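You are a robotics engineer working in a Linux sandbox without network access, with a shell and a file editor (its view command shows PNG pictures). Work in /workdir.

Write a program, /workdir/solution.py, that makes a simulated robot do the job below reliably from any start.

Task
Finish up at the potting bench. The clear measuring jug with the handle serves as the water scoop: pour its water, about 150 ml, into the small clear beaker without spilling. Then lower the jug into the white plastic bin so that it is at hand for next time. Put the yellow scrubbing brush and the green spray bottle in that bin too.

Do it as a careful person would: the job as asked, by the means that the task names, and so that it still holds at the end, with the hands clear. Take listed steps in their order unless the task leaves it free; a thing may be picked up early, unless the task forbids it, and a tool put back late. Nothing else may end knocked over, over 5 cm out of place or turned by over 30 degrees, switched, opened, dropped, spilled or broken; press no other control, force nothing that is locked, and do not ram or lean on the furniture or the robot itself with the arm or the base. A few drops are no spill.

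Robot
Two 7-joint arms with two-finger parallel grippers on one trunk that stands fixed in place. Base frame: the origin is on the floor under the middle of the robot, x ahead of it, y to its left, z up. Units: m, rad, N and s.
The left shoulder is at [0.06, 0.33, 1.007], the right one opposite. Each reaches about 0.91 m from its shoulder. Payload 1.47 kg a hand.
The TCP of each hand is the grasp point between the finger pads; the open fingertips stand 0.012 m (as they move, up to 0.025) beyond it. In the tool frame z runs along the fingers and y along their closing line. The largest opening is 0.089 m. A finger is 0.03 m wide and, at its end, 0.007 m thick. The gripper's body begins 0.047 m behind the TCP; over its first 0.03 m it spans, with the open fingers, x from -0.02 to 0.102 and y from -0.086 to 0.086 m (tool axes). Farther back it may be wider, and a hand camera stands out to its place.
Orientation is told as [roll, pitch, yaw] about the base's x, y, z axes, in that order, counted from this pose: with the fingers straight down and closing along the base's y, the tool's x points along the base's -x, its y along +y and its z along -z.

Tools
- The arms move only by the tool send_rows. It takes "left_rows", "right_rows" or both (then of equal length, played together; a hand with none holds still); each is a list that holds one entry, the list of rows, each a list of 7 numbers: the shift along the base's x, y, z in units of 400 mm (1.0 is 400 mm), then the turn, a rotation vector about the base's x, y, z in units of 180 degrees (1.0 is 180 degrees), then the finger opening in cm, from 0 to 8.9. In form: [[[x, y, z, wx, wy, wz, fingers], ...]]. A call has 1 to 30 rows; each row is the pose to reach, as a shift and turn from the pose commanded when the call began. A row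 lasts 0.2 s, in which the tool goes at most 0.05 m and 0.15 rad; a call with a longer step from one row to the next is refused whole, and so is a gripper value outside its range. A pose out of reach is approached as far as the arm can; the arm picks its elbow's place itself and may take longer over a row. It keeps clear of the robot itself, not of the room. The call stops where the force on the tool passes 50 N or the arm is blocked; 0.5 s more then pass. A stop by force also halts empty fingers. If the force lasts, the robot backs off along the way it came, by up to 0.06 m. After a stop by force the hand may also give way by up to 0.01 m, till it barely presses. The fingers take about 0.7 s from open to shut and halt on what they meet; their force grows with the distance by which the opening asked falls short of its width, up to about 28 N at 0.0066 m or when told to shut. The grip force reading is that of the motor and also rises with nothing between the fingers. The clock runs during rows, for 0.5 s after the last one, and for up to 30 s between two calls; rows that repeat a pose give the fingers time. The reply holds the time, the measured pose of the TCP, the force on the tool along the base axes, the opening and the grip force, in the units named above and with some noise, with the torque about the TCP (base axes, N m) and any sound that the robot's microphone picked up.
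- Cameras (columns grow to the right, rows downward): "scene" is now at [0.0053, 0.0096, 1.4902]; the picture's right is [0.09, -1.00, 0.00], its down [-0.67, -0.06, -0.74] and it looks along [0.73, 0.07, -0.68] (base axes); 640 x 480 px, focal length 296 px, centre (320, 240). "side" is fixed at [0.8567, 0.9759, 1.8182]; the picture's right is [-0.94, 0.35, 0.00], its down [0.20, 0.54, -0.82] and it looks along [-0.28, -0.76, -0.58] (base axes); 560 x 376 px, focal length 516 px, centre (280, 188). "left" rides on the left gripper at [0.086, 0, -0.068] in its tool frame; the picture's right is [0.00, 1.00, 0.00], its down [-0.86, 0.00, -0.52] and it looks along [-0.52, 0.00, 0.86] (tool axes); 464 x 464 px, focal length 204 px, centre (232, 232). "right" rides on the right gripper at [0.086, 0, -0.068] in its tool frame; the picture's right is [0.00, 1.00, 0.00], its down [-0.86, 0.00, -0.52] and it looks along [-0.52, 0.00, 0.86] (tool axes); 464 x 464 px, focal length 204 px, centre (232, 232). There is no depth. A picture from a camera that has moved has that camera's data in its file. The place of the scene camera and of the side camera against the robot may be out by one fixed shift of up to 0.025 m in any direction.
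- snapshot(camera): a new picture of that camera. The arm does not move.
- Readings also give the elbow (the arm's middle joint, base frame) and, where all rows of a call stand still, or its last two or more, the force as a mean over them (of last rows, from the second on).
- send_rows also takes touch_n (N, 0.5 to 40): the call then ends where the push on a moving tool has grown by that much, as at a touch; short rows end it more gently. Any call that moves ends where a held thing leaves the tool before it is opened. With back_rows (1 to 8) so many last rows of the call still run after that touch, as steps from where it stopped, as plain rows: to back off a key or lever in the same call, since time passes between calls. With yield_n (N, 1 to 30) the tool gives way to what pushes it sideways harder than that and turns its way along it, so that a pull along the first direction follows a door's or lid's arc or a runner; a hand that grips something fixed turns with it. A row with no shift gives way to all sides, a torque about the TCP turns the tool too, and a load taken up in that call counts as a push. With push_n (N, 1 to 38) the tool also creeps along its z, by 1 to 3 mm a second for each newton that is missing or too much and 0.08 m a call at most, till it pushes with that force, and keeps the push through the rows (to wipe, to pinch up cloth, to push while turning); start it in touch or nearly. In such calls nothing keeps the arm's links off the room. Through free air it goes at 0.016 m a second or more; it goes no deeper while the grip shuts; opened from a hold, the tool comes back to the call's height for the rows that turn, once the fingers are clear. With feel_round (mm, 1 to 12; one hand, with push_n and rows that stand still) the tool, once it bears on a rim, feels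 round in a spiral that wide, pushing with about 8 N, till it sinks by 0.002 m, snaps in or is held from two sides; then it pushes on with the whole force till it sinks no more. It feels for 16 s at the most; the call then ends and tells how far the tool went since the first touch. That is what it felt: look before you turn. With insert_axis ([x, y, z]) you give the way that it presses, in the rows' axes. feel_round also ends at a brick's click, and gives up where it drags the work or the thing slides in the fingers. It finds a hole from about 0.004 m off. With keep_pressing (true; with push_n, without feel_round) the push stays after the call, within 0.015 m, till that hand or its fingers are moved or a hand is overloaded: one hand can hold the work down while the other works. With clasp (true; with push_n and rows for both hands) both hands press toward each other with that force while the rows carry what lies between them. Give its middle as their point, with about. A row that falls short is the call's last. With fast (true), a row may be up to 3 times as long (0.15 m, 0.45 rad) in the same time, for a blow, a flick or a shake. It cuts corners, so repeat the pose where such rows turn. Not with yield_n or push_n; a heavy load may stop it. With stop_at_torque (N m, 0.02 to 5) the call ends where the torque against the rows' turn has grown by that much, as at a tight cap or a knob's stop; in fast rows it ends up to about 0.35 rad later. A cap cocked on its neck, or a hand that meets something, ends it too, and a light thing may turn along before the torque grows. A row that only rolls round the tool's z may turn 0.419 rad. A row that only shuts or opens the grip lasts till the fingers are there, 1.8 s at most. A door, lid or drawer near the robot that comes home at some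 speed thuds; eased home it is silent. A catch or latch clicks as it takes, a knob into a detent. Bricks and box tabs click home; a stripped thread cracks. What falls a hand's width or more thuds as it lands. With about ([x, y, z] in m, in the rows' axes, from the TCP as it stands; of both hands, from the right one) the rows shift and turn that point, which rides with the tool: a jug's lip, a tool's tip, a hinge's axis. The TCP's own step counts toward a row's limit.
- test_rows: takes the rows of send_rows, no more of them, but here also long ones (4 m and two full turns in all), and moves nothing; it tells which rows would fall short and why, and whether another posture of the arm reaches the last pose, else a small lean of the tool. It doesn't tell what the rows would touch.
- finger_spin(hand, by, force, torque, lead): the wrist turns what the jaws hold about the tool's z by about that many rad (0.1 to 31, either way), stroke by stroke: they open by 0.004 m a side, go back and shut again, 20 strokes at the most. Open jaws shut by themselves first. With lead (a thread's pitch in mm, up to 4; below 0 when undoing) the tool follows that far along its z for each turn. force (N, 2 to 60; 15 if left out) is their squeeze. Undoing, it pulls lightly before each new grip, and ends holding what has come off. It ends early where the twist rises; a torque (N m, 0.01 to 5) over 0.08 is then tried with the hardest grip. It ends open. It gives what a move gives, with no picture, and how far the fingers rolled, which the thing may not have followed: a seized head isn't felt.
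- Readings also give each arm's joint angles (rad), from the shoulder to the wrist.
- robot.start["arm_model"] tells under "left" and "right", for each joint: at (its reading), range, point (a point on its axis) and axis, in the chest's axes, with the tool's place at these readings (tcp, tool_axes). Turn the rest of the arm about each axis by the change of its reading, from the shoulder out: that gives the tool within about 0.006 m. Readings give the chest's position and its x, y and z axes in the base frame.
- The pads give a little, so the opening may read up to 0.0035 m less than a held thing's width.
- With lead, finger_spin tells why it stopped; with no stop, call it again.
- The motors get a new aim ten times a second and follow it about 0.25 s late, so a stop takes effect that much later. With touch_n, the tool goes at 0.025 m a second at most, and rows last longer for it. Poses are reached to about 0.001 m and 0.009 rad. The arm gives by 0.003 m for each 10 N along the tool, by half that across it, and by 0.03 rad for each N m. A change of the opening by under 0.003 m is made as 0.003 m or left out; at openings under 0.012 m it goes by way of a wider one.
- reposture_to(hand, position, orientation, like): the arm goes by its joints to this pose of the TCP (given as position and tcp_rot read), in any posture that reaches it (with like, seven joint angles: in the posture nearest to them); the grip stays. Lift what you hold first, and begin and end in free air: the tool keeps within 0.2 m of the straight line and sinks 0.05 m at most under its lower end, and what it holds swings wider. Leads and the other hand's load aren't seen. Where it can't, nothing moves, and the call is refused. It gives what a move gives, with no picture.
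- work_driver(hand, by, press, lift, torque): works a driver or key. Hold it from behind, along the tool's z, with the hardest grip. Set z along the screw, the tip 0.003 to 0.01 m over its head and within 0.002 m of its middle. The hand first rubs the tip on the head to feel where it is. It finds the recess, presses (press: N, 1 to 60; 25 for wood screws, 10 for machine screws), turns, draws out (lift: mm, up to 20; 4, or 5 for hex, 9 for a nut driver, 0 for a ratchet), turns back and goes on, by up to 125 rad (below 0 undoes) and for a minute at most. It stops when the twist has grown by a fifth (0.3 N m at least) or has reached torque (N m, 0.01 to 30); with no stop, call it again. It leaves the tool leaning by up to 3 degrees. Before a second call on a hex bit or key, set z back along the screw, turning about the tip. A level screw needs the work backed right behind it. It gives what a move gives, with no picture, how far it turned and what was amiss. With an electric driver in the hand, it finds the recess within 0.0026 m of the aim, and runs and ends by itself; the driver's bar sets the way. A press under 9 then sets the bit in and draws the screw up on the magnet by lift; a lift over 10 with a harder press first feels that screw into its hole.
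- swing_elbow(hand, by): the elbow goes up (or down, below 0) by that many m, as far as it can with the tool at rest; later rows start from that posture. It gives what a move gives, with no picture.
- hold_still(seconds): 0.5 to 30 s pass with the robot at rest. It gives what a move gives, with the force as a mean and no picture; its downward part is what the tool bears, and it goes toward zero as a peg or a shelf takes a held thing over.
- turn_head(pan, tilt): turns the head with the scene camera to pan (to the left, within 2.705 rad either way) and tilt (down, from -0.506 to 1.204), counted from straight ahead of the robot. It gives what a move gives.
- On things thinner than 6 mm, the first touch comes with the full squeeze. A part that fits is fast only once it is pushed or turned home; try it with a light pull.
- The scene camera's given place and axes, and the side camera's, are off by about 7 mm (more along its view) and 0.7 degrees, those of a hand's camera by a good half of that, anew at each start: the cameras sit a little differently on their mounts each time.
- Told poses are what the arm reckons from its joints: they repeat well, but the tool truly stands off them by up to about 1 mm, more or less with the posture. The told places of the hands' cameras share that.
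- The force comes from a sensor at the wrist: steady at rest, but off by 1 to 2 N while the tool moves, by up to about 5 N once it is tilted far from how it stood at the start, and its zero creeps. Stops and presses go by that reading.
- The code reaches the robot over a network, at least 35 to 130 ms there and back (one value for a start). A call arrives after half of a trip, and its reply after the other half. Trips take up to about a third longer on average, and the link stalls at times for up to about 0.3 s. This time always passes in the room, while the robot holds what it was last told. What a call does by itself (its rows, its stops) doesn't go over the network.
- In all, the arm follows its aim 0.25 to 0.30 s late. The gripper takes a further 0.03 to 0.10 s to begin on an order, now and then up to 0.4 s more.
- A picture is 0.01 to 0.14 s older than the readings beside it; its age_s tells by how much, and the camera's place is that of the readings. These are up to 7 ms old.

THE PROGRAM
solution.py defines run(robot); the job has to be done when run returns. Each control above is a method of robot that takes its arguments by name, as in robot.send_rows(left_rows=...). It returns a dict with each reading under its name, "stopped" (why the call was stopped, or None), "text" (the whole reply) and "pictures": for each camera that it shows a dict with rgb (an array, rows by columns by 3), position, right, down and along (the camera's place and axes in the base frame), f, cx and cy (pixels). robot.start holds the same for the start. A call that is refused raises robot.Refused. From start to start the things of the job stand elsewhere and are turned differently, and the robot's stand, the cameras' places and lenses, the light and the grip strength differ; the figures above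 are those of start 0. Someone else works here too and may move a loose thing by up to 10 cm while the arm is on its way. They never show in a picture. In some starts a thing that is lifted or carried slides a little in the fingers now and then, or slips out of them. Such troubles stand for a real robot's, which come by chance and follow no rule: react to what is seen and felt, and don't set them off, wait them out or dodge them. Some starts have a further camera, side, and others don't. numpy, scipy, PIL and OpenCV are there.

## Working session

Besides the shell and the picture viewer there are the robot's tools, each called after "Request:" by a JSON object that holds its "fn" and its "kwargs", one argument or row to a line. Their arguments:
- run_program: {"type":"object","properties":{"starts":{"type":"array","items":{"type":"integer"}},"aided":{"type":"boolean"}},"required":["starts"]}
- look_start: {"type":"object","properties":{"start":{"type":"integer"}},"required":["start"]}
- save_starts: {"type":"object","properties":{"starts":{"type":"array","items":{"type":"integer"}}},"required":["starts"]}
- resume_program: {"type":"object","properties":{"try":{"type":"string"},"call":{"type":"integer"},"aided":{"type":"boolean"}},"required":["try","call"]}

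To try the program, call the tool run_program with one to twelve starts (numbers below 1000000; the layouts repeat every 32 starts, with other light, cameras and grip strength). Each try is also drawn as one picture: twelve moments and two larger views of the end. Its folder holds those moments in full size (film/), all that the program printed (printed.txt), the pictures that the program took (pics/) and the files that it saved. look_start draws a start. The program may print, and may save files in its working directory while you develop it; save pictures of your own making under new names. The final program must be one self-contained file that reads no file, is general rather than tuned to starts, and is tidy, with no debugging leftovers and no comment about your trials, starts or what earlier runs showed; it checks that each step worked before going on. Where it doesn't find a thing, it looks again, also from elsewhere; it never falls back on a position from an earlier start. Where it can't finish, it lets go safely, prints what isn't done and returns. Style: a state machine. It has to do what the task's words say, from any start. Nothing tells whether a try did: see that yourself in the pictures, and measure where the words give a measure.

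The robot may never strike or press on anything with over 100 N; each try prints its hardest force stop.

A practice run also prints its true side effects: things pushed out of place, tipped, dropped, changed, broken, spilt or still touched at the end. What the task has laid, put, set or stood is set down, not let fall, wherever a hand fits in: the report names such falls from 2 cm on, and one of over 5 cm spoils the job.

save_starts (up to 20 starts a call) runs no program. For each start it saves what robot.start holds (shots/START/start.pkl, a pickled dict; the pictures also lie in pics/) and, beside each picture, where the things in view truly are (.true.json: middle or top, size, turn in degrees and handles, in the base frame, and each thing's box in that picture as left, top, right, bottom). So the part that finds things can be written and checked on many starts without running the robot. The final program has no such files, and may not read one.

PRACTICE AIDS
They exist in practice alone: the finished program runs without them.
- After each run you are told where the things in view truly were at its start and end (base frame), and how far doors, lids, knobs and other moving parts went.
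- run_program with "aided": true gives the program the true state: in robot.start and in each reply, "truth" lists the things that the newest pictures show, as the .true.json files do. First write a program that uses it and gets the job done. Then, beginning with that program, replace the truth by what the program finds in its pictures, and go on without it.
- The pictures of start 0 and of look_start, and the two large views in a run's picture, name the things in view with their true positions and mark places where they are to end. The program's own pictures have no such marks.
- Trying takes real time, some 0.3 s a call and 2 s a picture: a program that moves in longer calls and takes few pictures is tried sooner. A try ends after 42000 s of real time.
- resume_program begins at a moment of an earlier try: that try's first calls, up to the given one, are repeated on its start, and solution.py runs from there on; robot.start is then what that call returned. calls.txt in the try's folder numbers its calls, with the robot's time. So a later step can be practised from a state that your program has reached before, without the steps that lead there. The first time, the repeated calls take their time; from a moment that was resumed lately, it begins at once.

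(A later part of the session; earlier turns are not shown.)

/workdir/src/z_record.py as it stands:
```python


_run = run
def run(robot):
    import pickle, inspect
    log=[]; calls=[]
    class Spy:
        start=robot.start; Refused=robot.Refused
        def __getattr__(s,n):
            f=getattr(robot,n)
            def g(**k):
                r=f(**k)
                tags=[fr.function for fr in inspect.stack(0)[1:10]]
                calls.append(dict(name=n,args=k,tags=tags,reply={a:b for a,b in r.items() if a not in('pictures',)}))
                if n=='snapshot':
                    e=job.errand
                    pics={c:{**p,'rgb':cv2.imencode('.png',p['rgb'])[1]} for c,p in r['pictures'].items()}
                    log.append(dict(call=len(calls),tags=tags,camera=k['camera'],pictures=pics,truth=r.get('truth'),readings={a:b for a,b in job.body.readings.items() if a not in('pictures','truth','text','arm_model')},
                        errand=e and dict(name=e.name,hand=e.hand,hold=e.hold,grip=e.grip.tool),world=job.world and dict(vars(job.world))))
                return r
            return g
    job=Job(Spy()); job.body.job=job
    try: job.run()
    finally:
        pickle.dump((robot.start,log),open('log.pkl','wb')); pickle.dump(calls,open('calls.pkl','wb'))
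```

View /workdir/v/a.png

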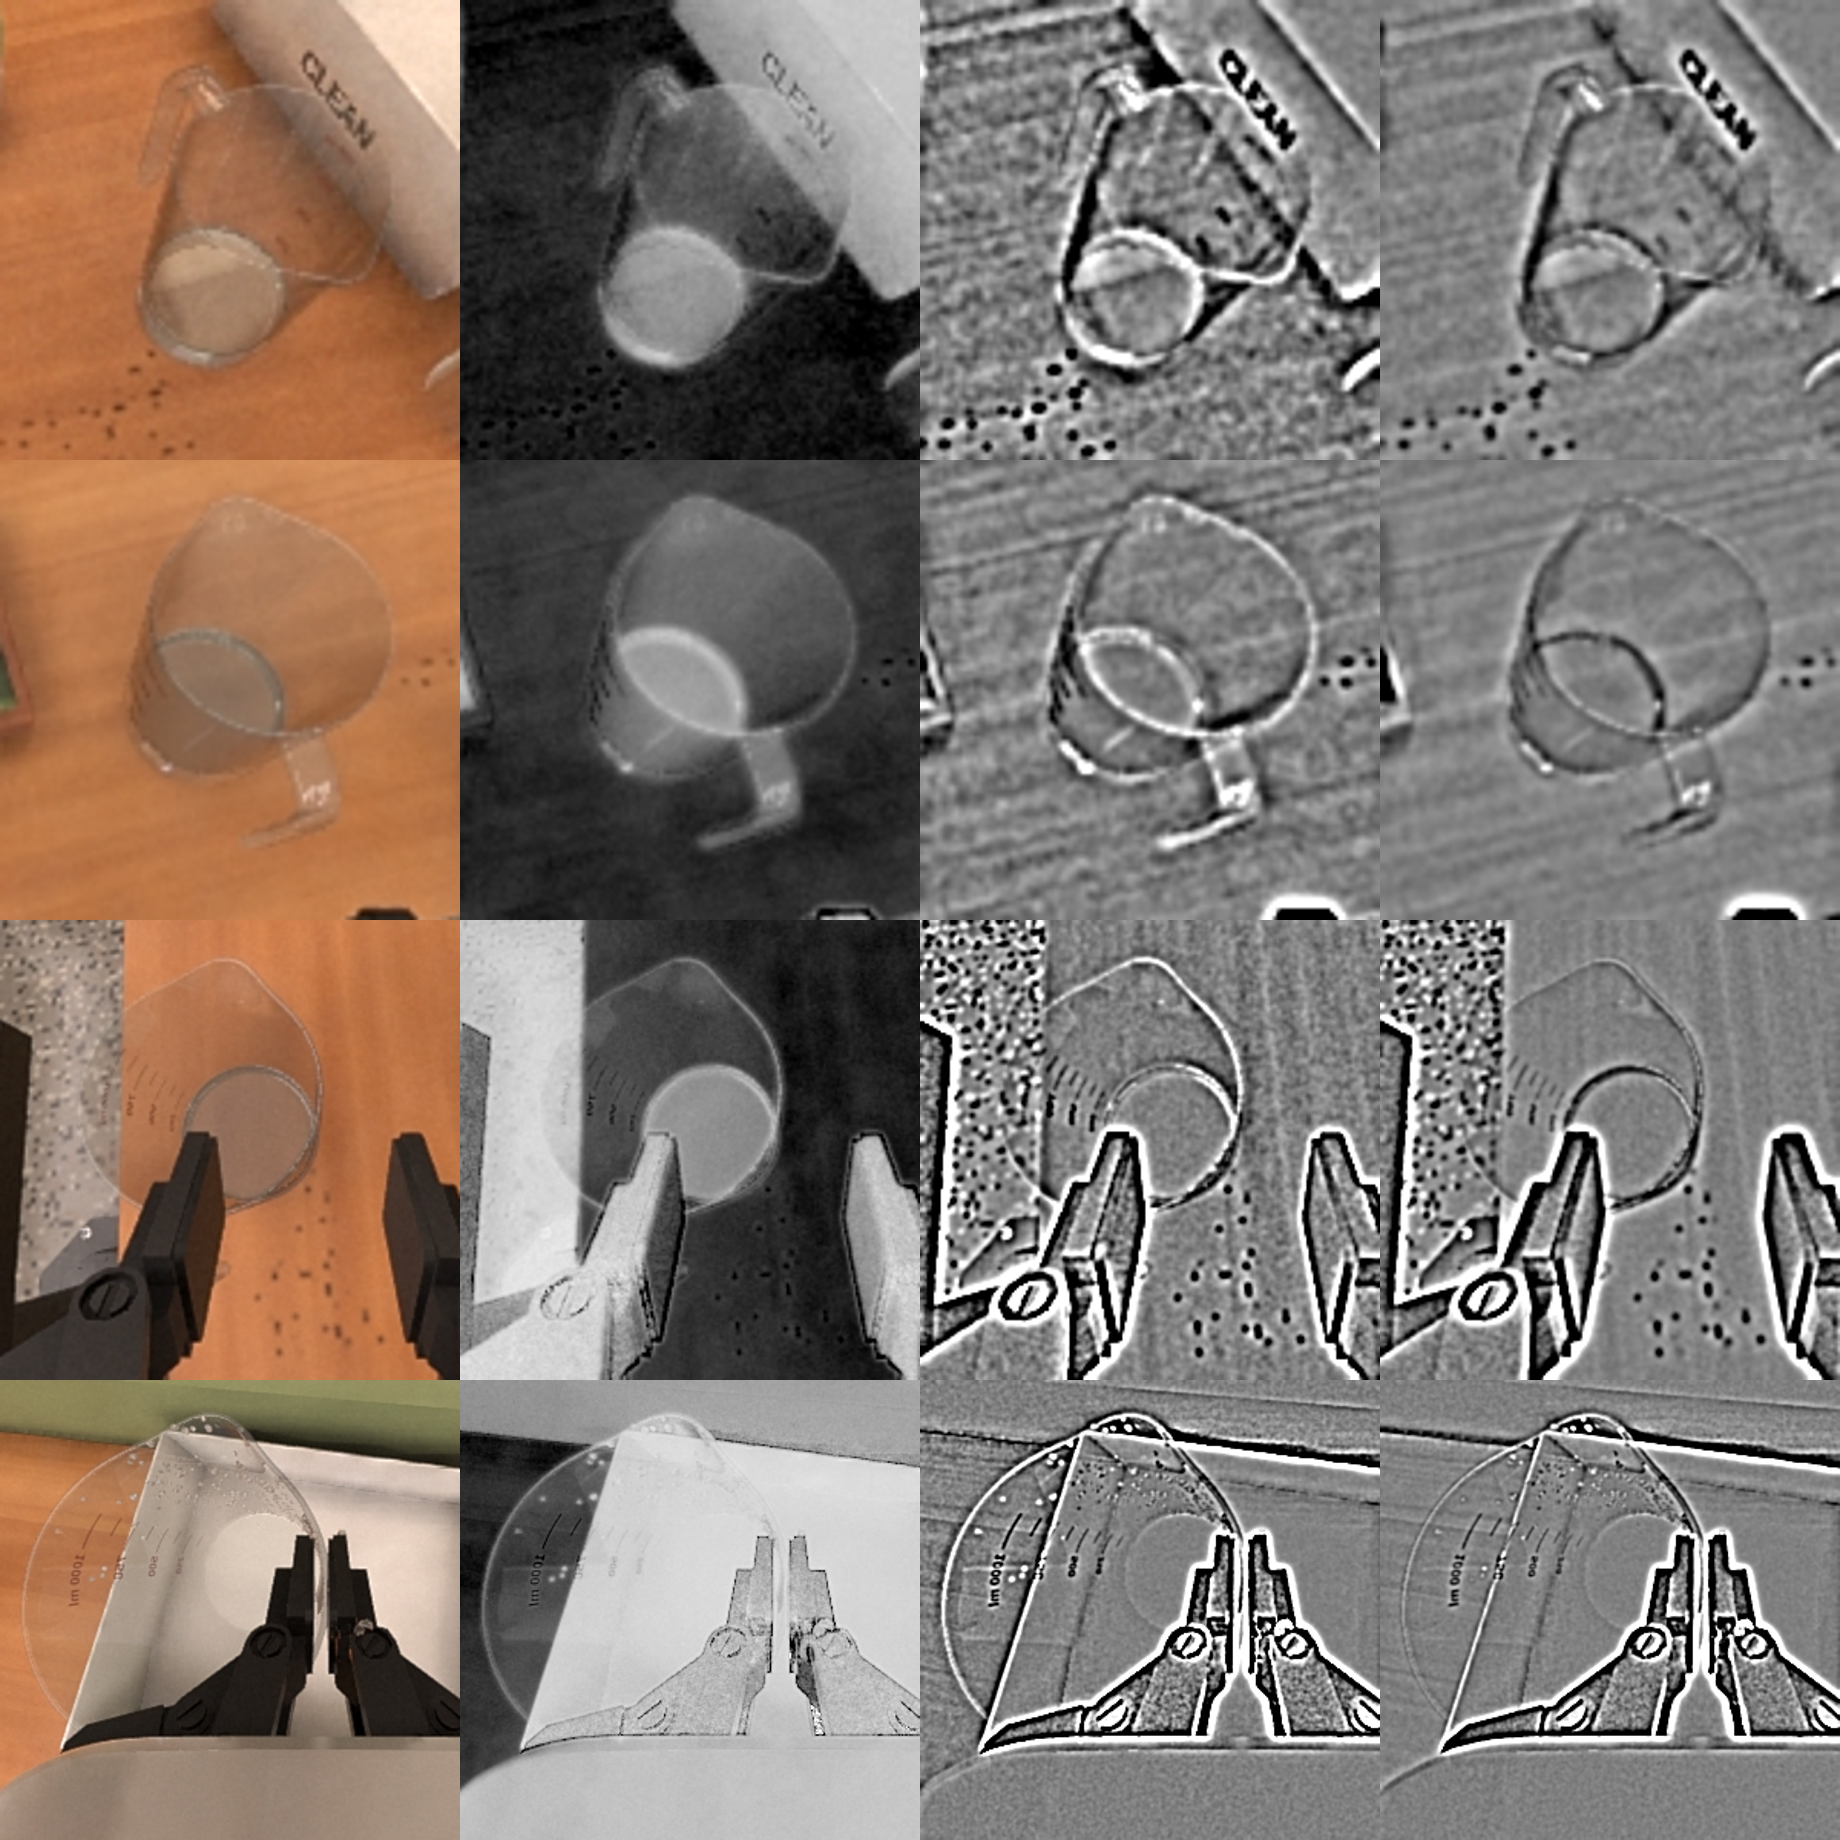

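```bash
cd /workdir && ls && cat build.sh && cat src/a_geometry.py
```

```text
__pycache__
after.py
an1.py
an2.py
base.py
build.sh
col.py
ld.py
mont.py
offline.py
op1.py
p_pour.py
pics
probe_head.py
rect.py
runs
seq.py
shots
solution.py
src
start0
summ.py
t1.py
trace.py
v
watch.py
#!/bin/bash
cd /workdir/src
case $1 in
 aided) cat a_geometry.py b_arm.py c_plan.py d_eyes_aided.py e_body.py f_job.py z_record.py > ../solution.py;;
 record) cat a_geometry.py b_arm.py c_plan.py d_eyes.py e_body.py f_job.py z_record.py > ../solution.py;;
 *) cat a_geometry.py b_arm.py c_plan.py d_eyes.py e_body.py f_job.py > ../solution.py;;
esac
python3 -m py_compile ../solution.py && wc -l ../solution.py
"""Potting bench: pour the jug's water into the beaker, then put jug, brush and spray bottle in the bin.

The things are found by fitting their known shapes to the camera pictures. Every move is first played
through on a model of the arm, to keep it within reach and clear of the room. A state machine (Job)
runs the steps, checks each one, and goes back to looking whenever a check fails.
"""
import itertools
from dataclasses import dataclass, field, replace

import cv2
import numpy as np
from scipy import ndimage
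from scipy.spatial.transform import Rotation

BENCH = 0.90          # height of the bench top
BENCH_DEPTH = 0.60
BIN_FLOOR = 0.004     # thickness of the bin's floor
HANDS = ("left", "right")
rad = np.radians


# ---------------------------------------------------------------- poses (4 x 4, in batches)

def shift(x=0.0, y=0.0, z=0.0):
    xyz = np.stack(np.broadcast_arrays(x, y, z), -1)
    out = np.tile(np.eye(4), xyz.shape[:-1] + (1, 1))
    out[..., :3, 3] = xyz
    return out


def turn(vector):
    vector = np.asarray(vector, float)
    out = np.tile(np.eye(4), vector.shape[:-1] + (1, 1))
    out[..., :3, :3] = Rotation.from_rotvec(vector.reshape(-1, 3)).as_matrix().reshape(vector.shape + (3,))
    return out


def turn_x(angle):
    return turn(np.multiply.outer(angle, (1, 0, 0)))


def turn_y(angle):
    return turn(np.multiply.outer(angle, (0, 1, 0)))


def turn_z(angle):
    return turn(np.multiply.outer(angle, (0, 0, 1)))


def place(x, y, z, yaw=0.0):
    return shift(x, y, z) @ turn_z(yaw)


def invert(pose):
    return np.linalg.inv(pose)


def carry_points(pose, points):
    return points @ np.swapaxes(pose[..., :3, :3], -1, -2) + pose[..., None, :3, 3]


def difference(start, end):
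    """The shift and the rotation vector, in base axes, that lead from one pose to another."""
    spin = end[..., :3, :3] @ np.swapaxes(start[..., :3, :3], -1, -2)
    vector = Rotation.from_matrix(spin.reshape(-1, 3, 3)).as_rotvec().reshape(spin.shape[:-1])
    return end[..., :3, 3] - start[..., :3, 3], vector


def advance(start, move, spin):
    out = turn(spin) @ start
    out[..., :3, 3] = start[..., :3, 3] + move
    return out


def has_moved(before, now, distance, angle):
    move, spin = difference(before, now)
    return length(move) > distance or length(spin) > angle


def yaw_of(pose):
    return np.arctan2(pose[..., 1, 0], pose[..., 0, 0])


def tilt_of(pose):
    return np.arccos(np.clip(pose[..., 2, 2], -1, 1))


def wrap(angle):
    return (angle + np.pi) % (2 * np.pi) - np.pi


def length(vector):
    return np.linalg.norm(vector, axis=-1)


def combinations(*values):
    return np.array(list(itertools.product(*values)), float).T


FINGERS_DOWN = turn_y(np.pi)


# ---------------------------------------------------------------- the things' shapes

def ring(z, a, b=None, count=16, x=0.0):
    angle = np.linspace(0, 2 * np.pi, count, endpoint=False)
    return np.c_[x + a * np.cos(angle), (b or a) * np.sin(angle), np.full(count, z)]


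def prism(outline, half_width):
    """An outline in the xz plane, drawn out along y."""
    return np.array([(x, side * half_width, z) for x, z in outline for side in (-1, 1)])


def rod(start, end, radius):
    ball = np.vstack([ring(radius * np.sin(a), radius * np.cos(a), count=8) for a in rad([-65, -25, 0, 25, 65])])
    return np.vstack([ball + start, ball + end])


def line(corners, step):
    """Evenly spaced points along a chain of corners."""
    corners = np.asarray(corners, float)
    run = np.r_[0, np.cumsum(length(np.diff(corners, axis=0)))]
    at = np.linspace(0, run[-1], int(run[-1] / step) + 2)
    return np.stack([np.interp(at, run, column) for column in corners.T], -1)


def thin_out(points, count):
    chosen = [int(np.argmax(length(points - points.mean(0))))]
    distance = length(points - points[chosen[0]])
    while len(chosen) < count:
        chosen.append(int(np.argmax(distance)))
        distance = np.minimum(distance, length(points - points[chosen[-1]]))
    return points[chosen]


def hull_points(parts, count):
    """Points spread over a body that is made of convex parts."""
    between = [(part[:, None] * share + part[None] * (1 - share)).reshape(-1, 3)
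               for part in parts for share in (0.25, 0.5)]
    return thin_out(np.vstack(between), count)


@dataclass
class Shape:
    """A kind of thing. Its frame stands in the middle of its foot, z up."""
    label: str
    solids: list                                  # for clearance: (middle, half sizes, corner radius)
    points: np.ndarray = None                     # for clearance when it is carried
    parts: list = field(default_factory=list)     # what it looks like: (colour, corners of a convex part)


JUG_HEIGHT, JUG_RIM, JUG_FOOT = 0.145, 0.0593, 0.047
JUG_LIP = np.array([-0.0715, 0.0, 0.143])
BEAKER_HEIGHT, BEAKER_RIM = 0.095, 0.0345
BIN_HALF, BIN_HEIGHT = np.array([0.15, 0.18]), 0.10


def jug_rim():
    """The rim, from the lip round to the lip. The handle is at +x."""
    angle = rad(np.linspace(138, 0, 24))
    spout = [JUG_LIP, (-0.0703, 0.005, 0.143), (-0.0660, 0.0125, 0.1435), (-0.056, 0.0255, 0.1445)]
    half = np.vstack([spout, np.c_[JUG_RIM * np.cos(angle), JUG_RIM * np.sin(angle), np.full(24, JUG_HEIGHT)]])
    return np.vstack([half, half[-2::-1] * (1, -1, 1)])


JUG_HANDLE = np.array([(0.059, 0, 0.131), (0.082, 0, 0.131), (0.092, 0, 0.126), (0.096, 0, 0.115), (0.093, 0, 0.026)])


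def jug_shape():
    wall = [ring(z, JUG_FOOT + (JUG_RIM - JUG_FOOT) * z / JUG_HEIGHT) for z in (0, 0.035, 0.07, 0.105)]
    points = np.vstack(wall + [line(jug_rim(), 0.02), line(JUG_HANDLE + (0.005, 0, 0), 0.02)])
    return Shape("jug", [((0, 0, 0.0725), (0.06, 0.06, 0.0725), 0.06),
                         ((0.015, 0, 0.08), (0.087, 0.012, 0.065), 0.005)], points)


def brush_shape():
    half = [(-0.0815, 0.012), (-0.074, 0.023), (0.038, 0.0315), (0.058, 0.024), (0.0815, 0.004)]
    block = np.array([(x, side * y, z) for x, y in half for side in (-1, 1) for z in (0.022, 0.036)])
    bar = [(-0.066, 0, 0.040), (-0.062, 0, 0.060), (-0.048, 0, 0.072), (0.030, 0, 0.072), (0.046, 0, 0.060),
           (0.054, 0, 0.040)]
    parts = [block] + [rod(a, b, 0.012) for a, b in zip(bar, bar[1:])]
    points = hull_points([np.vstack([block, block * (0.97, 0.95, 0)])] + parts[1:], 70)
    return Shape("brush", [((0, 0, 0.018), (0.082, 0.032, 0.018), 0.015),
                           ((-0.008, 0, 0.06), (0.072, 0.012, 0.024), 0.01)],
                 points, [("yellow", part) for part in parts])


def bottle_shape():
    """The nozzle and the trigger are at -x."""
    body = np.vstack([ring(0, 0.038, 0.023), ring(0.008, 0.041, 0.026), ring(0.07, 0.041, 0.026),
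                      ring(0.085, 0.037, 0.024), ring(0.13, 0.0135)])
    neck = np.vstack([ring(0.13, 0.0135), ring(0.152, 0.0135)])
    collar = np.vstack([ring(0.152, 0.0175), ring(0.172, 0.0175), ring(0.186, 0.013)])
    trigger = prism([(-0.033, 0.196), (-0.043, 0.196), (-0.048, 0.168), (-0.045, 0.149), (-0.039, 0.149)], 0.005)
    nozzle = prism([(-0.057, 0.203), (-0.057, 0.221), (-0.044, 0.221), (-0.044, 0.203)], 0.009)
    head = prism([(-0.044, 0.225), (0.022, 0.222), (0.033, 0.214), (0.036, 0.187), (-0.015, 0.19),
                  (-0.044, 0.198)], 0.0135)
    tail = prism([(0.033, 0.214), (0.042, 0.176), (0.036, 0.174), (0.02, 0.187)], 0.0135)
    parts = [("green", body), ("green", neck), ("orange", collar), ("orange", trigger), ("orange", nozzle),
             ("white", head), ("white", tail)]
    return Shape("spray bottle", [((0, 0, 0.05), (0.042, 0.027, 0.05), 0.022),
                                  ((0, 0, 0.125), (0.028, 0.02, 0.025), 0.018),
                                  ((-0.0075, 0, 0.187), (0.05, 0.016, 0.038), 0.005)],
                 hull_points([part for _, part in parts], 70), parts)


def bin_shape():
    (a, b), h = BIN_HALF, BIN_HEIGHT / 2
    walls = [((side * (a - 0.003), 0, h), (0.003, b, h), 0.0) for side in (-1, 1)]
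    walls += [((0, side * (b - 0.003), h), (a, 0.003, h), 0.0) for side in (-1, 1)]
    corners = combinations((-a, a), (-b, b), (0, BIN_HEIGHT)).T
    return Shape("bin", walls, parts=[("white", corners)])


SHAPES = {"jug": jug_shape(), "brush": brush_shape(), "bottle": bottle_shape(), "bin": bin_shape(),
          "beaker": Shape("beaker", [((0, 0, BEAKER_HEIGHT / 2), (0.037, 0.037, BEAKER_HEIGHT / 2), 0.037)])}


def solids_at(name, pose):
    return [(pose @ shift(*middle), np.array(half), radius) for middle, half, radius in SHAPES[name].solids]


def box_solid(low, high):
    low, high = np.array(low, float), np.array(high, float)
    return shift(*(low + high) / 2), (high - low) / 2, 0.0


def post_solid(middle, radius, half_height):
    return shift(*middle), np.array([radius, radius, half_height]), radius


def clearance(points, radii, solids, horizon=0.06):
    """The least gap between each set of balls (sets, balls, 3) and the solids, up to the horizon."""
    least = np.full(len(points), horizon, np.float32)
    points = points.astype(np.float32)
    middle = (points.max(1) + points.min(1)) / 2
    spread = length(points.max(1) - middle) + np.max(radii)

    def distance(at, pose, half, radius):
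        local = np.abs((at - pose[:3, 3].astype(np.float32)) @ pose[:3, :3].astype(np.float32))
        x, y = local[..., 0] - np.float32(half[0] - radius), local[..., 1] - np.float32(half[1] - radius)
        side = np.hypot(np.maximum(x, 0), np.maximum(y, 0)) + np.minimum(np.maximum(x, y), 0) - np.float32(radius)
        top = local[..., 2] - np.float32(half[2])
        return np.hypot(np.maximum(side, 0), np.maximum(top, 0)) + np.minimum(np.maximum(side, top), 0)

    for solid in solids:
        near = distance(middle, *solid) - spread < least
        if near.any():
            least[near] = np.minimum(least[near], (distance(points[near], *solid) - radii).min(1))
    return least


@dataclass
class World:
    """What is known of the room: the bench's edges, the things' poses, and patches of low clutter."""
    front: float
    right_end: float
    things: dict
    clutter: list

    @property
    def wall(self):
        return self.front + BENCH_DEPTH

    def furniture(self):
        return [box_solid((self.front, self.right_end, 0.0), (self.wall, 3.0, BENCH)),
                post_solid((0, 0, 1.1), 0.05, 0.5), box_solid((-0.2, -0.5, 0.0), (0.2, 0.5, 0.75))]

    def obstacles(self, without=None):
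        solids = [box_solid((self.wall, -3.0, 0.0), (self.wall + 1, 3.0, 3.0))] + self.clutter
        for name, pose in self.things.items():
            if name != without:
                solids += solids_at(name, pose)
        return solids

    def moved(self, name, pose):
        return replace(self, things={**self.things, name: pose})

    def in_bin(self, name):
        local = carry_points(invert(self.things["bin"]) @ self.things[name], SHAPES[name].points)
        low = local[local[:, 2] < BIN_HEIGHT]
        return len(low) > 0 and bool((np.abs(low[:, :2]) < BIN_HALF + 0.012).all())
```

```bash
cd /workdir && cat src/b_arm.py src/c_plan.py
```

```text
# ---------------------------------------------------------------- the arm

def hand_balls(opening):
    """Balls (x, y, z, radius in the tool frame) that cover the fingers and the gripper's body."""
    y = opening / 2
    balls = [(x, side * (y + 0.005), z, 0.006) for side in (-1, 1) for x in (-0.01, 0.01)
             for z in (0.018, 0.0, -0.018)]
    for side in (-1, 1):
        balls += [(0, side * (y + 0.014), -0.04, 0.016), (0, side * (y + 0.026), -0.064, 0.017),
                  (0, side * 0.035, -0.09, 0.033)]
    return np.array(balls)


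HAND_BALLS = hand_balls(0.056)
WRIST_BALLS = np.array([(0.086, 0, -0.07, 0.025), (0.06, 0, -0.105, 0.018), (-0.043, 0, -0.11, 0.022),
                        (0, 0, -0.125, 0.052), (0, 0, -0.165, 0.05), (0, 0, -0.205, 0.05), (0, 0, -0.25, 0.06)])
FOREARM = np.array([0.0, 0.075, 0.15, 0.225, 0.3])     # balls on the forearm, counted from the wrist
LINK_RADII = np.r_[WRIST_BALLS[:, 3], 0.065, 0.062, 0.058, 0.055, 0.06, 0.085]


class Arm:
    """The kinematics of one arm. Joint angles come in batches (count, 7)."""

    def __init__(self, start, hand):
        model, chest = start["arm_model"][hand], np.array(start["chest position"])
        self.hand = hand
        self.outward = 1.0 if hand == "left" else -1.0
        self.zero = np.array(model["at"])
        self.points = np.array(model["point"]) + chest
        self.axes = np.array(model["axis"]) / length(np.array(model["axis"]))[:, None]
        self.tool = shift(*(np.array(model["tcp"]) + chest))
        self.tool[:3, :3] = Rotation.from_matrix(np.array(model["tool_axes"]).T).as_matrix()
        self.cross = [np.cross(np.eye(3), axis) for axis in self.axes]
        self.shoulder = self.points[0]
        self.forearm_sign = np.sign((self.points[3] - self.points[4]) @ self.axes[4])
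        # The limits keep the elbow from locking straight and the hand from folding onto the arm.
        self.low, self.high = np.array(model["range"]).T
        self.low[[3, 5]] = 0.55, -1.3
        self.high[[3, 5]] = 2.95, 2.75

    def forward(self, joints):
        """The tool's pose, and each joint's point and axis."""
        spin, move = np.tile(np.eye(3), (len(joints), 1, 1)), np.zeros((len(joints), 3))
        points, axes = np.empty((2, len(joints), 7, 3))
        angles = (joints - self.zero)[:, :, None, None]
        for i, cross in enumerate(self.cross):
            points[:, i], axes[:, i] = spin @ self.points[i] + move, spin @ self.axes[i]
            spin = spin @ (np.eye(3) + np.sin(angles[:, i]) * cross + (1 - np.cos(angles[:, i])) * (cross @ cross))
            move = points[:, i] - spin @ self.points[i]
        tool = shift(*move.T)
        tool[:, :3, :3] = spin
        return tool @ self.tool, points, axes

    def correction(self, joints, target, damping=1e-5):
        """The least change of the joints that takes the tool to the target, as the robot's control picks it."""
        tool, points, axes = self.forward(joints)
        move, spin = difference(tool, target)
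        error = np.c_[move, 0.3 * spin]
        rates = np.concatenate([np.cross(axes, tool[:, None, :3, 3] - points), 0.3 * axes], 2)
        normal = np.swapaxes(rates, 1, 2) @ rates + damping * np.eye(6)
        return (rates @ np.linalg.solve(normal, error[..., None]))[..., 0], length(error)

    def postures(self, targets, elbows=(-0.7, 0.0, 0.7), wrists=(-1.3, 0.0, 1.3)):
        """Postures that reach the targets: the index of the target, and the joints."""
        index, elbow, wrist = combinations(range(len(targets)), elbows, wrists)
        index = index.astype(int)
        targets = targets[index]
        reach = targets[:, :3, 3] - 0.25 * targets[:, :3, 2] - self.shoulder
        joints = np.tile([0.0, -0.1, 0.0, 1.6, 0.0, 1.1, 0.0], (len(index), 1))
        joints[:, 0] = self.axes[0, 2] * (np.arctan2(reach[:, 1], reach[:, 0]) + elbow)
        joints[:, 2] = -self.axes[0, 2] * elbow
        joints[:, 4] = wrist
        for _ in range(30):
            change, error = self.correction(joints, targets, 1e-3)
            joints += change * np.minimum(1, 0.5 / (np.abs(change).max(1, keepdims=True) + 1e-9))
            joints[:, 6] = wrap(joints[:, 6])
            joints[:, :6] = np.clip(joints[:, :6], self.low[:6] + 0.1, self.high[:6] - 0.1)
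        good = (error < 0.001) & (self.joint_room(joints) > 0.09)
        _, first = np.unique(np.c_[index, np.round(joints / 0.5)][good], axis=0, return_index=True)
        return index[good][first], joints[good][first]

    def joint_room(self, joints):
        return np.minimum(joints - self.low, self.high - joints).min(-1)

    def balls(self, joints):
        """The tool's pose, and the middles of the balls of the hand and of the links."""
        tool, points, axes = self.forward(joints)
        forearm = points[:, 4, None] + self.forearm_sign * FOREARM[:, None] * axes[:, 4, None]
        links = np.concatenate([carry_points(tool, WRIST_BALLS[:, :3]), forearm, points[:, 3, None]], 1)
        return tool, carry_points(tool, HAND_BALLS[:, :3]), links

    def solids(self, joints):
        """This arm as an obstacle to the other one."""
        _, hand, links = self.balls(joints[None])
        balls = list(zip(links[0], LINK_RADII)) + [(hand[0].mean(0), 0.08), ((links[0, -1] + self.shoulder) / 2, 0.09)]
        return [post_solid(middle, radius, radius) for middle, radius in balls] + [self.column()]

    def column(self):
        return post_solid(self.shoulder - (0, 0, 0.1), 0.075, 0.18)

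    def posture_at(self, x, y, z, heading, lean):
        """A plain posture with the camera on top. Positive y and heading lie to the arm's own side."""
        target = place(x, self.outward * y, z, self.outward * heading) @ turn_y(-lean) @ turn_x(np.pi)
        return self.postures(target[None], (0.0,), (0.0,))[1][0]


# ---------------------------------------------------------------- ways to grip

@dataclass
class Grip:
    tool: np.ndarray       # the tool's pose in the thing's frame
    way_out: np.ndarray    # the direction, in the thing's frame, from which the hand comes
    opening: float         # of the fingers, before and after
    width: float           # what they read when shut on it
    cost: float

    def backed_off(self, distance):
        return shift(*self.way_out * distance) @ self.tool


def make_grip(tool, opening, width, cost, rise=0.0):
    way_out = (0, 0, rise) - tool[:3, 2]
    return Grip(tool, way_out / length(way_out), opening, width, cost)


def jug_grip(around, lean, side, cost):
    """A pinch of the wall. It holds far more twist than a pinch of the narrow handle."""
    at = shift(0.0565, side * 0.0065 * np.sin(lean), 0.121 + 0.015 * np.sin(lean))
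    tool = turn_z(around) @ at @ turn_y(rad(5)) @ turn_z(side * np.pi / 2) @ turn_y(lean) @ FINGERS_DOWN
    return make_grip(tool, 0.044, 0.007, cost, rise=0.7)


def pouring_grips():
    """Beside the handle, leaning toward the spout, so that the hand's camera has the lip in view."""
    return [jug_grip(-side * rad(around), rad(lean), side, 0.01 * abs(around - 75) + 0.02 * abs(lean - 35))
            for side in (-1, 1) for around in (50, 75, 100) for lean in (25, 35, 45)]


def jug_grips():
    return [jug_grip(rad(way * around), rad(lean), side, 0.01 * abs(lean - 25))
            for way in (-1, 1) for around in (45, 80, 115) for side in (-1, 1) for lean in (5, 25, 45)]


def brush_grips():
    return [make_grip(place(-0.006, 0, 0.072, end) @ turn_y(rad(lean)) @ FINGERS_DOWN, 0.056, 0.0255,
                      0.015 * abs(lean - 10), rise=0.5)
            for end in (0, np.pi) for lean in (-15, 0, 15, 30, 45)]


def bottle_grips():
    """By the flat sides of the head, above the trigger, or else by the collar."""
    grips = []
    for end, lean in itertools.product((0, np.pi), (-15, 0, 20, 40, 55, 70)):
        x = -0.014 * np.sin(rad(lean)) if end else 0.0
        grips.append(make_grip(place(x, 0, 0.206, end) @ turn_y(rad(lean)) @ FINGERS_DOWN, 0.056, 0.027,
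                               0.005 * abs(lean - 30), rise=0.3))
    for side, around in itertools.product((-1, 1), (70, 90)):
        grips.append(make_grip(place(0, 0, 0.152, side * rad(around)) @ turn_y(rad(78)) @ FINGERS_DOWN,
                               0.052, 0.032, 3.0))
    return grips


def grips_for(name):
    return {"jug": jug_grips, "brush": brush_grips, "bottle": bottle_grips}[name]()


# ---------------------------------------------------------------- planning

HOVER, CLOSE_BY = 0.13, 0.06      # how far from its grip the hand stops to look
LOW_CARRY, HIGH_CARRY, HIGHEST_CARRY = 0.045, 0.122, 0.175
# The lip during the pour: the jug's tilt in degrees, how far short of the beaker's middle, how high over its rim.
POUR_PATH = np.array([(20, 0.05, 0.085), (45, 0.028, 0.04), (62, 0.015, 0.018), (78, 0.015, 0.012),
                      (100, 0.012, 0.011)])
POUR_PATH[:, 0] = rad(POUR_PATH[:, 0])


def pouring_pose(beaker, heading, extra, tilt):
    """The jug's pose at a tilt. Its handle points along the heading; the lip is raised by the extra height."""
    back, up = (np.interp(tilt, POUR_PATH[:, 0], POUR_PATH[:, i]) for i in (1, 2))
    over = place(beaker[0, 3], beaker[1, 3], BENCH + BEAKER_HEIGHT + extra, heading)
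    return over @ shift(back, 0, up) @ turn_y(-tilt) @ shift(*-JUG_LIP)


def gap_cost(gap):
    return 5 * np.maximum(1 - gap / 0.03, 0) ** 2


def cell_of(poses):
    """A number that is the same for poses close together."""
    return (np.round(poses[:, :2, 3] / 0.03) @ (1000, 10) + np.round(yaw_of(poses) / rad(60))).astype(int)


class Plans:
    """Alternatives that are played through together: arrays with one entry for each."""

    def __init__(self, **columns):
        self.__dict__.update(columns)

    def __len__(self):
        return len(self.cost)

    def __getitem__(self, index):
        return Plans(**{name: column[index] for name, column in vars(self).items()})

    def branch(self, **options):
        """Each alternative once with each of the options."""
        count = len(next(iter(options.values())))
        out = self[np.repeat(np.arange(len(self)), count)]
        vars(out).update({name: np.asarray(values)[np.tile(np.arange(count), len(self))]
                          for name, values in options.items()})
        return out

    def best(self, count, kinds=None, guess=0.0):
        """The cheapest ones, but spread over the kinds."""
        cost = self.cost + guess
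        order = np.argsort(cost)
        if kinds is not None:
            seen = {}
            rank = [next(seen.setdefault(kind, itertools.count())) for kind in kinds[order].tolist()]
            order = order[np.argsort(cost[order] + 0.7 * np.array(rank), kind="stable")]
        return self[order[:count]]


class Planner:
    """Plays moves through for one arm and one thing, in a world with the other arm at rest."""

    def __init__(self, arm, world, other_arm, name=None):
        self.arm, self.world, self.name = arm, world, name
        self.around = world.obstacles(without=name) + other_arm + [arm.column()]
        self.room = self.around + world.furniture()
        self.target = solids_at(name, world.things[name]) if name in world.things else []

    def gap(self, joints, grip=None, standing=False):
        """The least gap to the room, of the arm and of the thing held with the grip."""
        tool, hand, links = self.arm.balls(joints)
        gap = np.minimum(clearance(hand, HAND_BALLS[:, 3], self.room),
                         clearance(links, LINK_RADII, self.room + (self.target if standing else [])))
        if grip is not None:
            gap = np.minimum(gap, clearance(carry_points(tool @ invert(grip), SHAPES[self.name].points), 0.0,
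                                            self.around))
        return gap

    def stretch(self, tools):
        """How far the arm must stretch at the least for these poses: 0 at ease, 1 at its full length."""
        wrist = tools[..., :3, 3] - 0.247 * tools[..., :3, 2] - self.arm.shoulder
        along = np.sum(wrist * tools[..., :3, 2], -1)
        across = np.sqrt(np.maximum(np.sum(wrist ** 2, -1) - along ** 2, 0))
        return np.maximum(np.hypot(along, across - 0.076) - 0.55, 0) / 0.095

    def play(self, plans, route, holding=False, standing=False):
        """Follows each route (alternatives, poses, 4, 4) in straight lines; keeps and prices those that work."""
        good = self.stretch(route).max(1) < 1
        plans, route = plans[good], route[good]
        if not len(plans):
            return plans
        joints, grips = plans.joints.copy(), plans.grip if holding else None
        first_gap = self.gap(joints, grips, standing)
        least_gap = np.minimum(0.006, first_gap - 0.002)     # what starts out closer may not get closer still
        least_room = np.minimum(0.07, self.arm.joint_room(joints) - 0.02)
        gap, room, travel = np.full(len(plans), 1.0), np.full(len(plans), 1.0), np.zeros(len(plans))
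        route = np.concatenate([self.arm.forward(joints)[0][:, None], route], 1)
        alive = np.ones(len(plans), bool)
        for leg in range(route.shape[1] - 1):
            move, spin = difference(route[:, leg], route[:, leg + 1])
            steps = np.ceil(np.maximum(length(move) / 0.02, length(spin) / 0.12) + 1e-6)
            for step in range(1, int(steps.max()) + 1):
                now = np.flatnonzero(alive & (steps >= step))
                if not len(now):
                    break
                share = (step / steps[now])[:, None]
                target = advance(route[now, leg], share * move[now], share * spin[now])
                change, _ = self.arm.correction(joints[now], target)
                rest, error = self.arm.correction(joints[now] + change, target)
                joints[now] += change + rest
                travel[now] += length(change)
                gap[now] = np.minimum(gap[now], self.gap(joints[now], grips[now] if holding else None, standing))
                room[now] = np.minimum(room[now], self.arm.joint_room(joints[now]))
                alive[now] = ((error < 0.008) & (np.abs(change).max(1) < 0.45) & (gap[now] > least_gap[now])
                              & (room[now] > least_room[now]))
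        plans.joints = joints
        plans.cost = plans.cost + 0.15 * travel + gap_cost(gap) + 4 * np.maximum(1 - room / 0.4, 0) ** 2
        return plans[alive]

    def swing_gap(self, start, end):
        """The least gap on the way from postures to postures by the joints."""
        share = np.linspace(0, 1, 25)[1:, None, None]
        joints = (start + share * (end - start)).reshape(-1, 7)
        _, hand, _ = self.arm.balls(joints)
        gap = np.minimum(self.gap(joints, standing=True), clearance(hand, HAND_BALLS[:, 3], self.target))
        return gap.reshape(24, -1).min(0)

    def raised(self, joints):
        """The same postures with the shoulder drawn back, which lifts the hand."""
        return joints - np.array([0, 0.45, 0, 0, 0, 0, 0])

    def swings(self, start, ends):
        """For each end posture, the postures to pass on a clear way to it, or None."""
        start = np.tile(start, (len(ends), 1))
        ways = [None] * len(ends)
        for stops in ([], [self.raised(ends)], [self.raised(start), self.raised(ends)]):
            todo = np.flatnonzero([way is None for way in ways])
            if len(todo):
                chain = [posture[todo] for posture in [start, *stops, ends]]
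                gap = np.min([self.swing_gap(a, b) for a, b in zip(chain, chain[1:])], 0)
                need = np.minimum(0.04, np.minimum(self.gap(chain[0], standing=True),
                                                   self.gap(chain[-1], standing=True)) - 0.005)
                for k in np.flatnonzero(gap > np.maximum(need, 0.0)):
                    ways[todo[k]] = [posture[k] for posture in chain[1:]]
        return ways

    def takes(self, grips, start, count=40):
        """Ways to come from the start posture and grip the thing where it stands."""
        pose = self.world.things[self.name]
        tools = np.array([grip.tool for grip in grips])
        index, joints = self.arm.postures(pose @ tools)
        plans = Plans(choice=index, grip=tools[index], joints=joints, gripping=joints.copy(),
                      cost=np.array([grip.cost for grip in grips])[index] + 0.2 * np.abs(joints[:, 2]))
        if len(plans):
            plans = plans[self.gap(joints, standing=True) > 0.006]
        hovers = pose @ np.array([grip.backed_off(HOVER) for grip in grips])
        plans = self.play(plans, hovers[plans.choice, None], standing=True).best(2 * count, None)
        plans.hover, plans.joints = plans.joints, plans.gripping
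        plans = plans[np.array([way is not None for way in self.swings(start, plans.hover)], bool)]
        plans.way_out = np.array([grip.way_out for grip in grips])[plans.choice]
        return plans.best(count, plans.choice)

    def carries(self, plans, heights, shorts, count):
        """Adds the carry to each alternative's goal: up, over while turning either way round, and down.

        The high part may end short of the goal, which saves reach. The most promising are played through.
        """
        height, short, long_way = combinations(heights, shorts, (0, 1))
        start = self.arm.forward(plans.joints)[0] @ invert(plans.grip)
        plans.start = start
        plans = plans.branch(height=height, short=short, long_way=long_way > 0)
        swing = wrap(yaw_of(plans.goal) - yaw_of(plans.start))
        plans.swing = np.where(plans.long_way, swing - np.copysign(2 * np.pi, swing), swing)
        plans = plans[np.abs(plans.swing) < 4.5]
        if not len(plans):
            return plans
        first, last = (plans.start @ plans.grip)[:, :2, 3], (plans.goal @ plans.grip)[:, :2, 3]
        outward = last - self.arm.shoulder[:2]
        last = last - plans.short[:, None] * outward / length(outward)[:, None]
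        route = []
        for share in np.linspace(0, 1, 4):
            tool = place(0, 0, BENCH + plans.height, yaw_of(plans.start) + share * plans.swing) @ plans.grip
            tool[:, :2, 3] = first + share * (last - first)
            route.append(tool)
        plans.route = np.stack(route + [shift(z=plans.last_drop) @ plans.goal @ plans.grip,
                                        plans.goal @ plans.grip], 1)
        over_edge = self.world.front + 0.04 - (plans.route @ invert(plans.grip)[:, None])[..., 0, 3].min(1)
        plans.cost = plans.cost + 6 * plans.height + 8 * plans.short + 30 * np.maximum(over_edge, 0)
        stretch = self.stretch(plans.route).max(1)
        guess = (0.4 * np.abs(plans.swing) + 3 * stretch ** 2)[stretch < 1]
        plans = plans[stretch < 1]
        plans = plans.best(count, plans.kind, guess)
        return self.play(plans, plans.route, holding=True)

    def hand_fits(self, plans, poses):
        """The alternatives in which hand, wrist and thing are clear and in reach with the thing at these poses."""
        tools = poses @ plans.grip
        balls = np.vstack([HAND_BALLS, WRIST_BALLS])
        good = self.stretch(tools) < 1
        if good.any():
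            good[good] = clearance(carry_points(tools[good], balls[:, :3]), balls[:, 3], self.room) > 0.006
        return good

    def thing_gap(self, poses):
        return clearance(carry_points(poses, SHAPES[self.name].points), 0.0, self.around)

    def pours(self, plans, count=30):
        """Adds the carry to the beaker and the pour, which ends where it began."""
        beaker = self.world.things["beaker"]
        heading, extra = combinations(rad(np.arange(0, 360, 15)), (0.0, 0.012))
        free = np.all([self.thing_gap(pouring_pose(beaker, heading, extra, tilt)) > 0.006
                       for tilt in POUR_PATH[:, 0]], 0)
        if not (free.any() and len(plans)):
            return plans[:0]
        plans = plans.branch(heading=heading[free], extra=extra[free], last_drop=np.zeros(free.sum()))
        plans.cost = plans.cost + 200 * plans.extra
        for tilt in POUR_PATH[::-1, 0]:
            plans.goal = pouring_pose(beaker, plans.heading, plans.extra, tilt)
            plans = plans[self.hand_fits(plans, plans.goal)]
        plans.kind = plans.choice * 100 + np.round(plans.heading / rad(30))
        plans = self.carries(plans, (LOW_CARRY, HIGH_CARRY), (0.0,), 1200)
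        plans.at_beaker = plans.joints
        plans = self.pour_through(plans)
        plans.joints = plans.at_beaker
        return plans.best(count, plans.choice)

    def pour_through(self, plans):
        beaker = self.world.things["beaker"]
        route = [pouring_pose(beaker, plans.heading, plans.extra, tilt) @ plans.grip for tilt in POUR_PATH[:, 0]]
        return self.play(plans, np.stack(route, 1), holding=True)

    def sets_down(self, plans, spots, costs, heights, shorts):
        """Adds the carry to one of the spots (poses of the thing), and the way out of the open hand."""
        if not (len(plans) and len(spots)):
            return plans[:0]
        plans = plans.branch(goal=spots, spot_cost=costs, kind=cell_of(spots), last_drop=np.full(len(spots), 0.035))
        plans.cost = plans.cost + plans.spot_cost
        plans = plans[self.hand_fits(plans, plans.goal)]
        plans = self.carries(plans.best(6000, plans.kind), heights, shorts, 1500)
        plans.at_goal = plans.joints
        away = plans.goal @ shift(*(plans.way_out * HOVER).T) @ plans.grip
        plans = self.play(plans, away[:, None])
        return plans.best(200, plans.kind)

    def stows(self, plans):
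        """Adds the carry to a free spot in the bin."""
        x, y, yaw = combinations(np.linspace(-0.11, 0.11, 15), np.linspace(-0.14, 0.14, 19), rad(np.arange(0, 360, 30)))
        spots = self.world.things["bin"] @ place(x, y, BIN_FLOOR, yaw)
        spots = spots[self.thing_gap(spots) > 0.012]
        return self.sets_down(plans, spots, np.zeros(len(spots)), (HIGH_CARRY, HIGHEST_CARRY), (0.0, 0.05))

    def shifts(self, plans, handy):
        """Adds the carry to a free spot on the bench, if possible near the handy place."""
        x, y, yaw = combinations(self.world.front + np.arange(0.08, 0.45, 0.04), np.arange(-0.44, 0.5, 0.04),
                                 rad(np.arange(0, 360, 30)))
        spots = place(x, y, BENCH, yaw)
        points = carry_points(spots, SHAPES[self.name].points)
        in_bin = (np.abs((invert(self.world.things["bin"]) @ spots)[:, :2, 3]) < BIN_HALF).all(1)
        gap = self.thing_gap(spots)
        free = ~in_bin & (gap > 0.025) & (points[..., 0].min(1) > self.world.front + 0.01)
        costs = 12 * length(spots[:, :2, 3] - handy) + 30 * (0.06 - gap)
        return self.sets_down(plans, spots[free], costs[free], (LOW_CARRY, HIGH_CARRY), (0.0,))

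    def sweep(self, plans):
        """Balls that cover what arm and thing pass through toward the end of each carry."""
        _, hand, links = self.arm.balls(plans.at_goal)
        route = plans.route[:, 1:] @ invert(plans.grip)[:, None]
        thing = carry_points(route, SHAPES[self.name].points).reshape(len(plans), -1, 3)
        return np.concatenate([thing, hand, links], 1), np.r_[np.zeros(thing.shape[1]), HAND_BALLS[:, 3], LINK_RADII]


def leave_room(name, plans, later):
    """Orders the ways to stow a thing, adding what each costs the (planner, plans) of the things that follow."""
    later = [(planner.name, ways, planner.sweep(ways)) for planner, ways in later if len(ways)]

    def hindrance(placed, spots, sweep):
        gap = np.array([clearance(*sweep, solids_at(placed, spot)) for spot in spots])
        return np.where(gap > 0.012, gap_cost(gap), 12.0)

    costs = [ways.cost + hindrance(name, plans.goal, sweep) for _, ways, sweep in later]
    if len(later) == 2:
        between = hindrance(later[0][0], later[0][1].goal, later[1][2])
        costs = [costs[0] + np.array([(between + row).min(1) for row in costs[1]])]
    if costs:
        plans.cost = plans.cost + costs[0].min(1)
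    return plans.best(len(plans))
```

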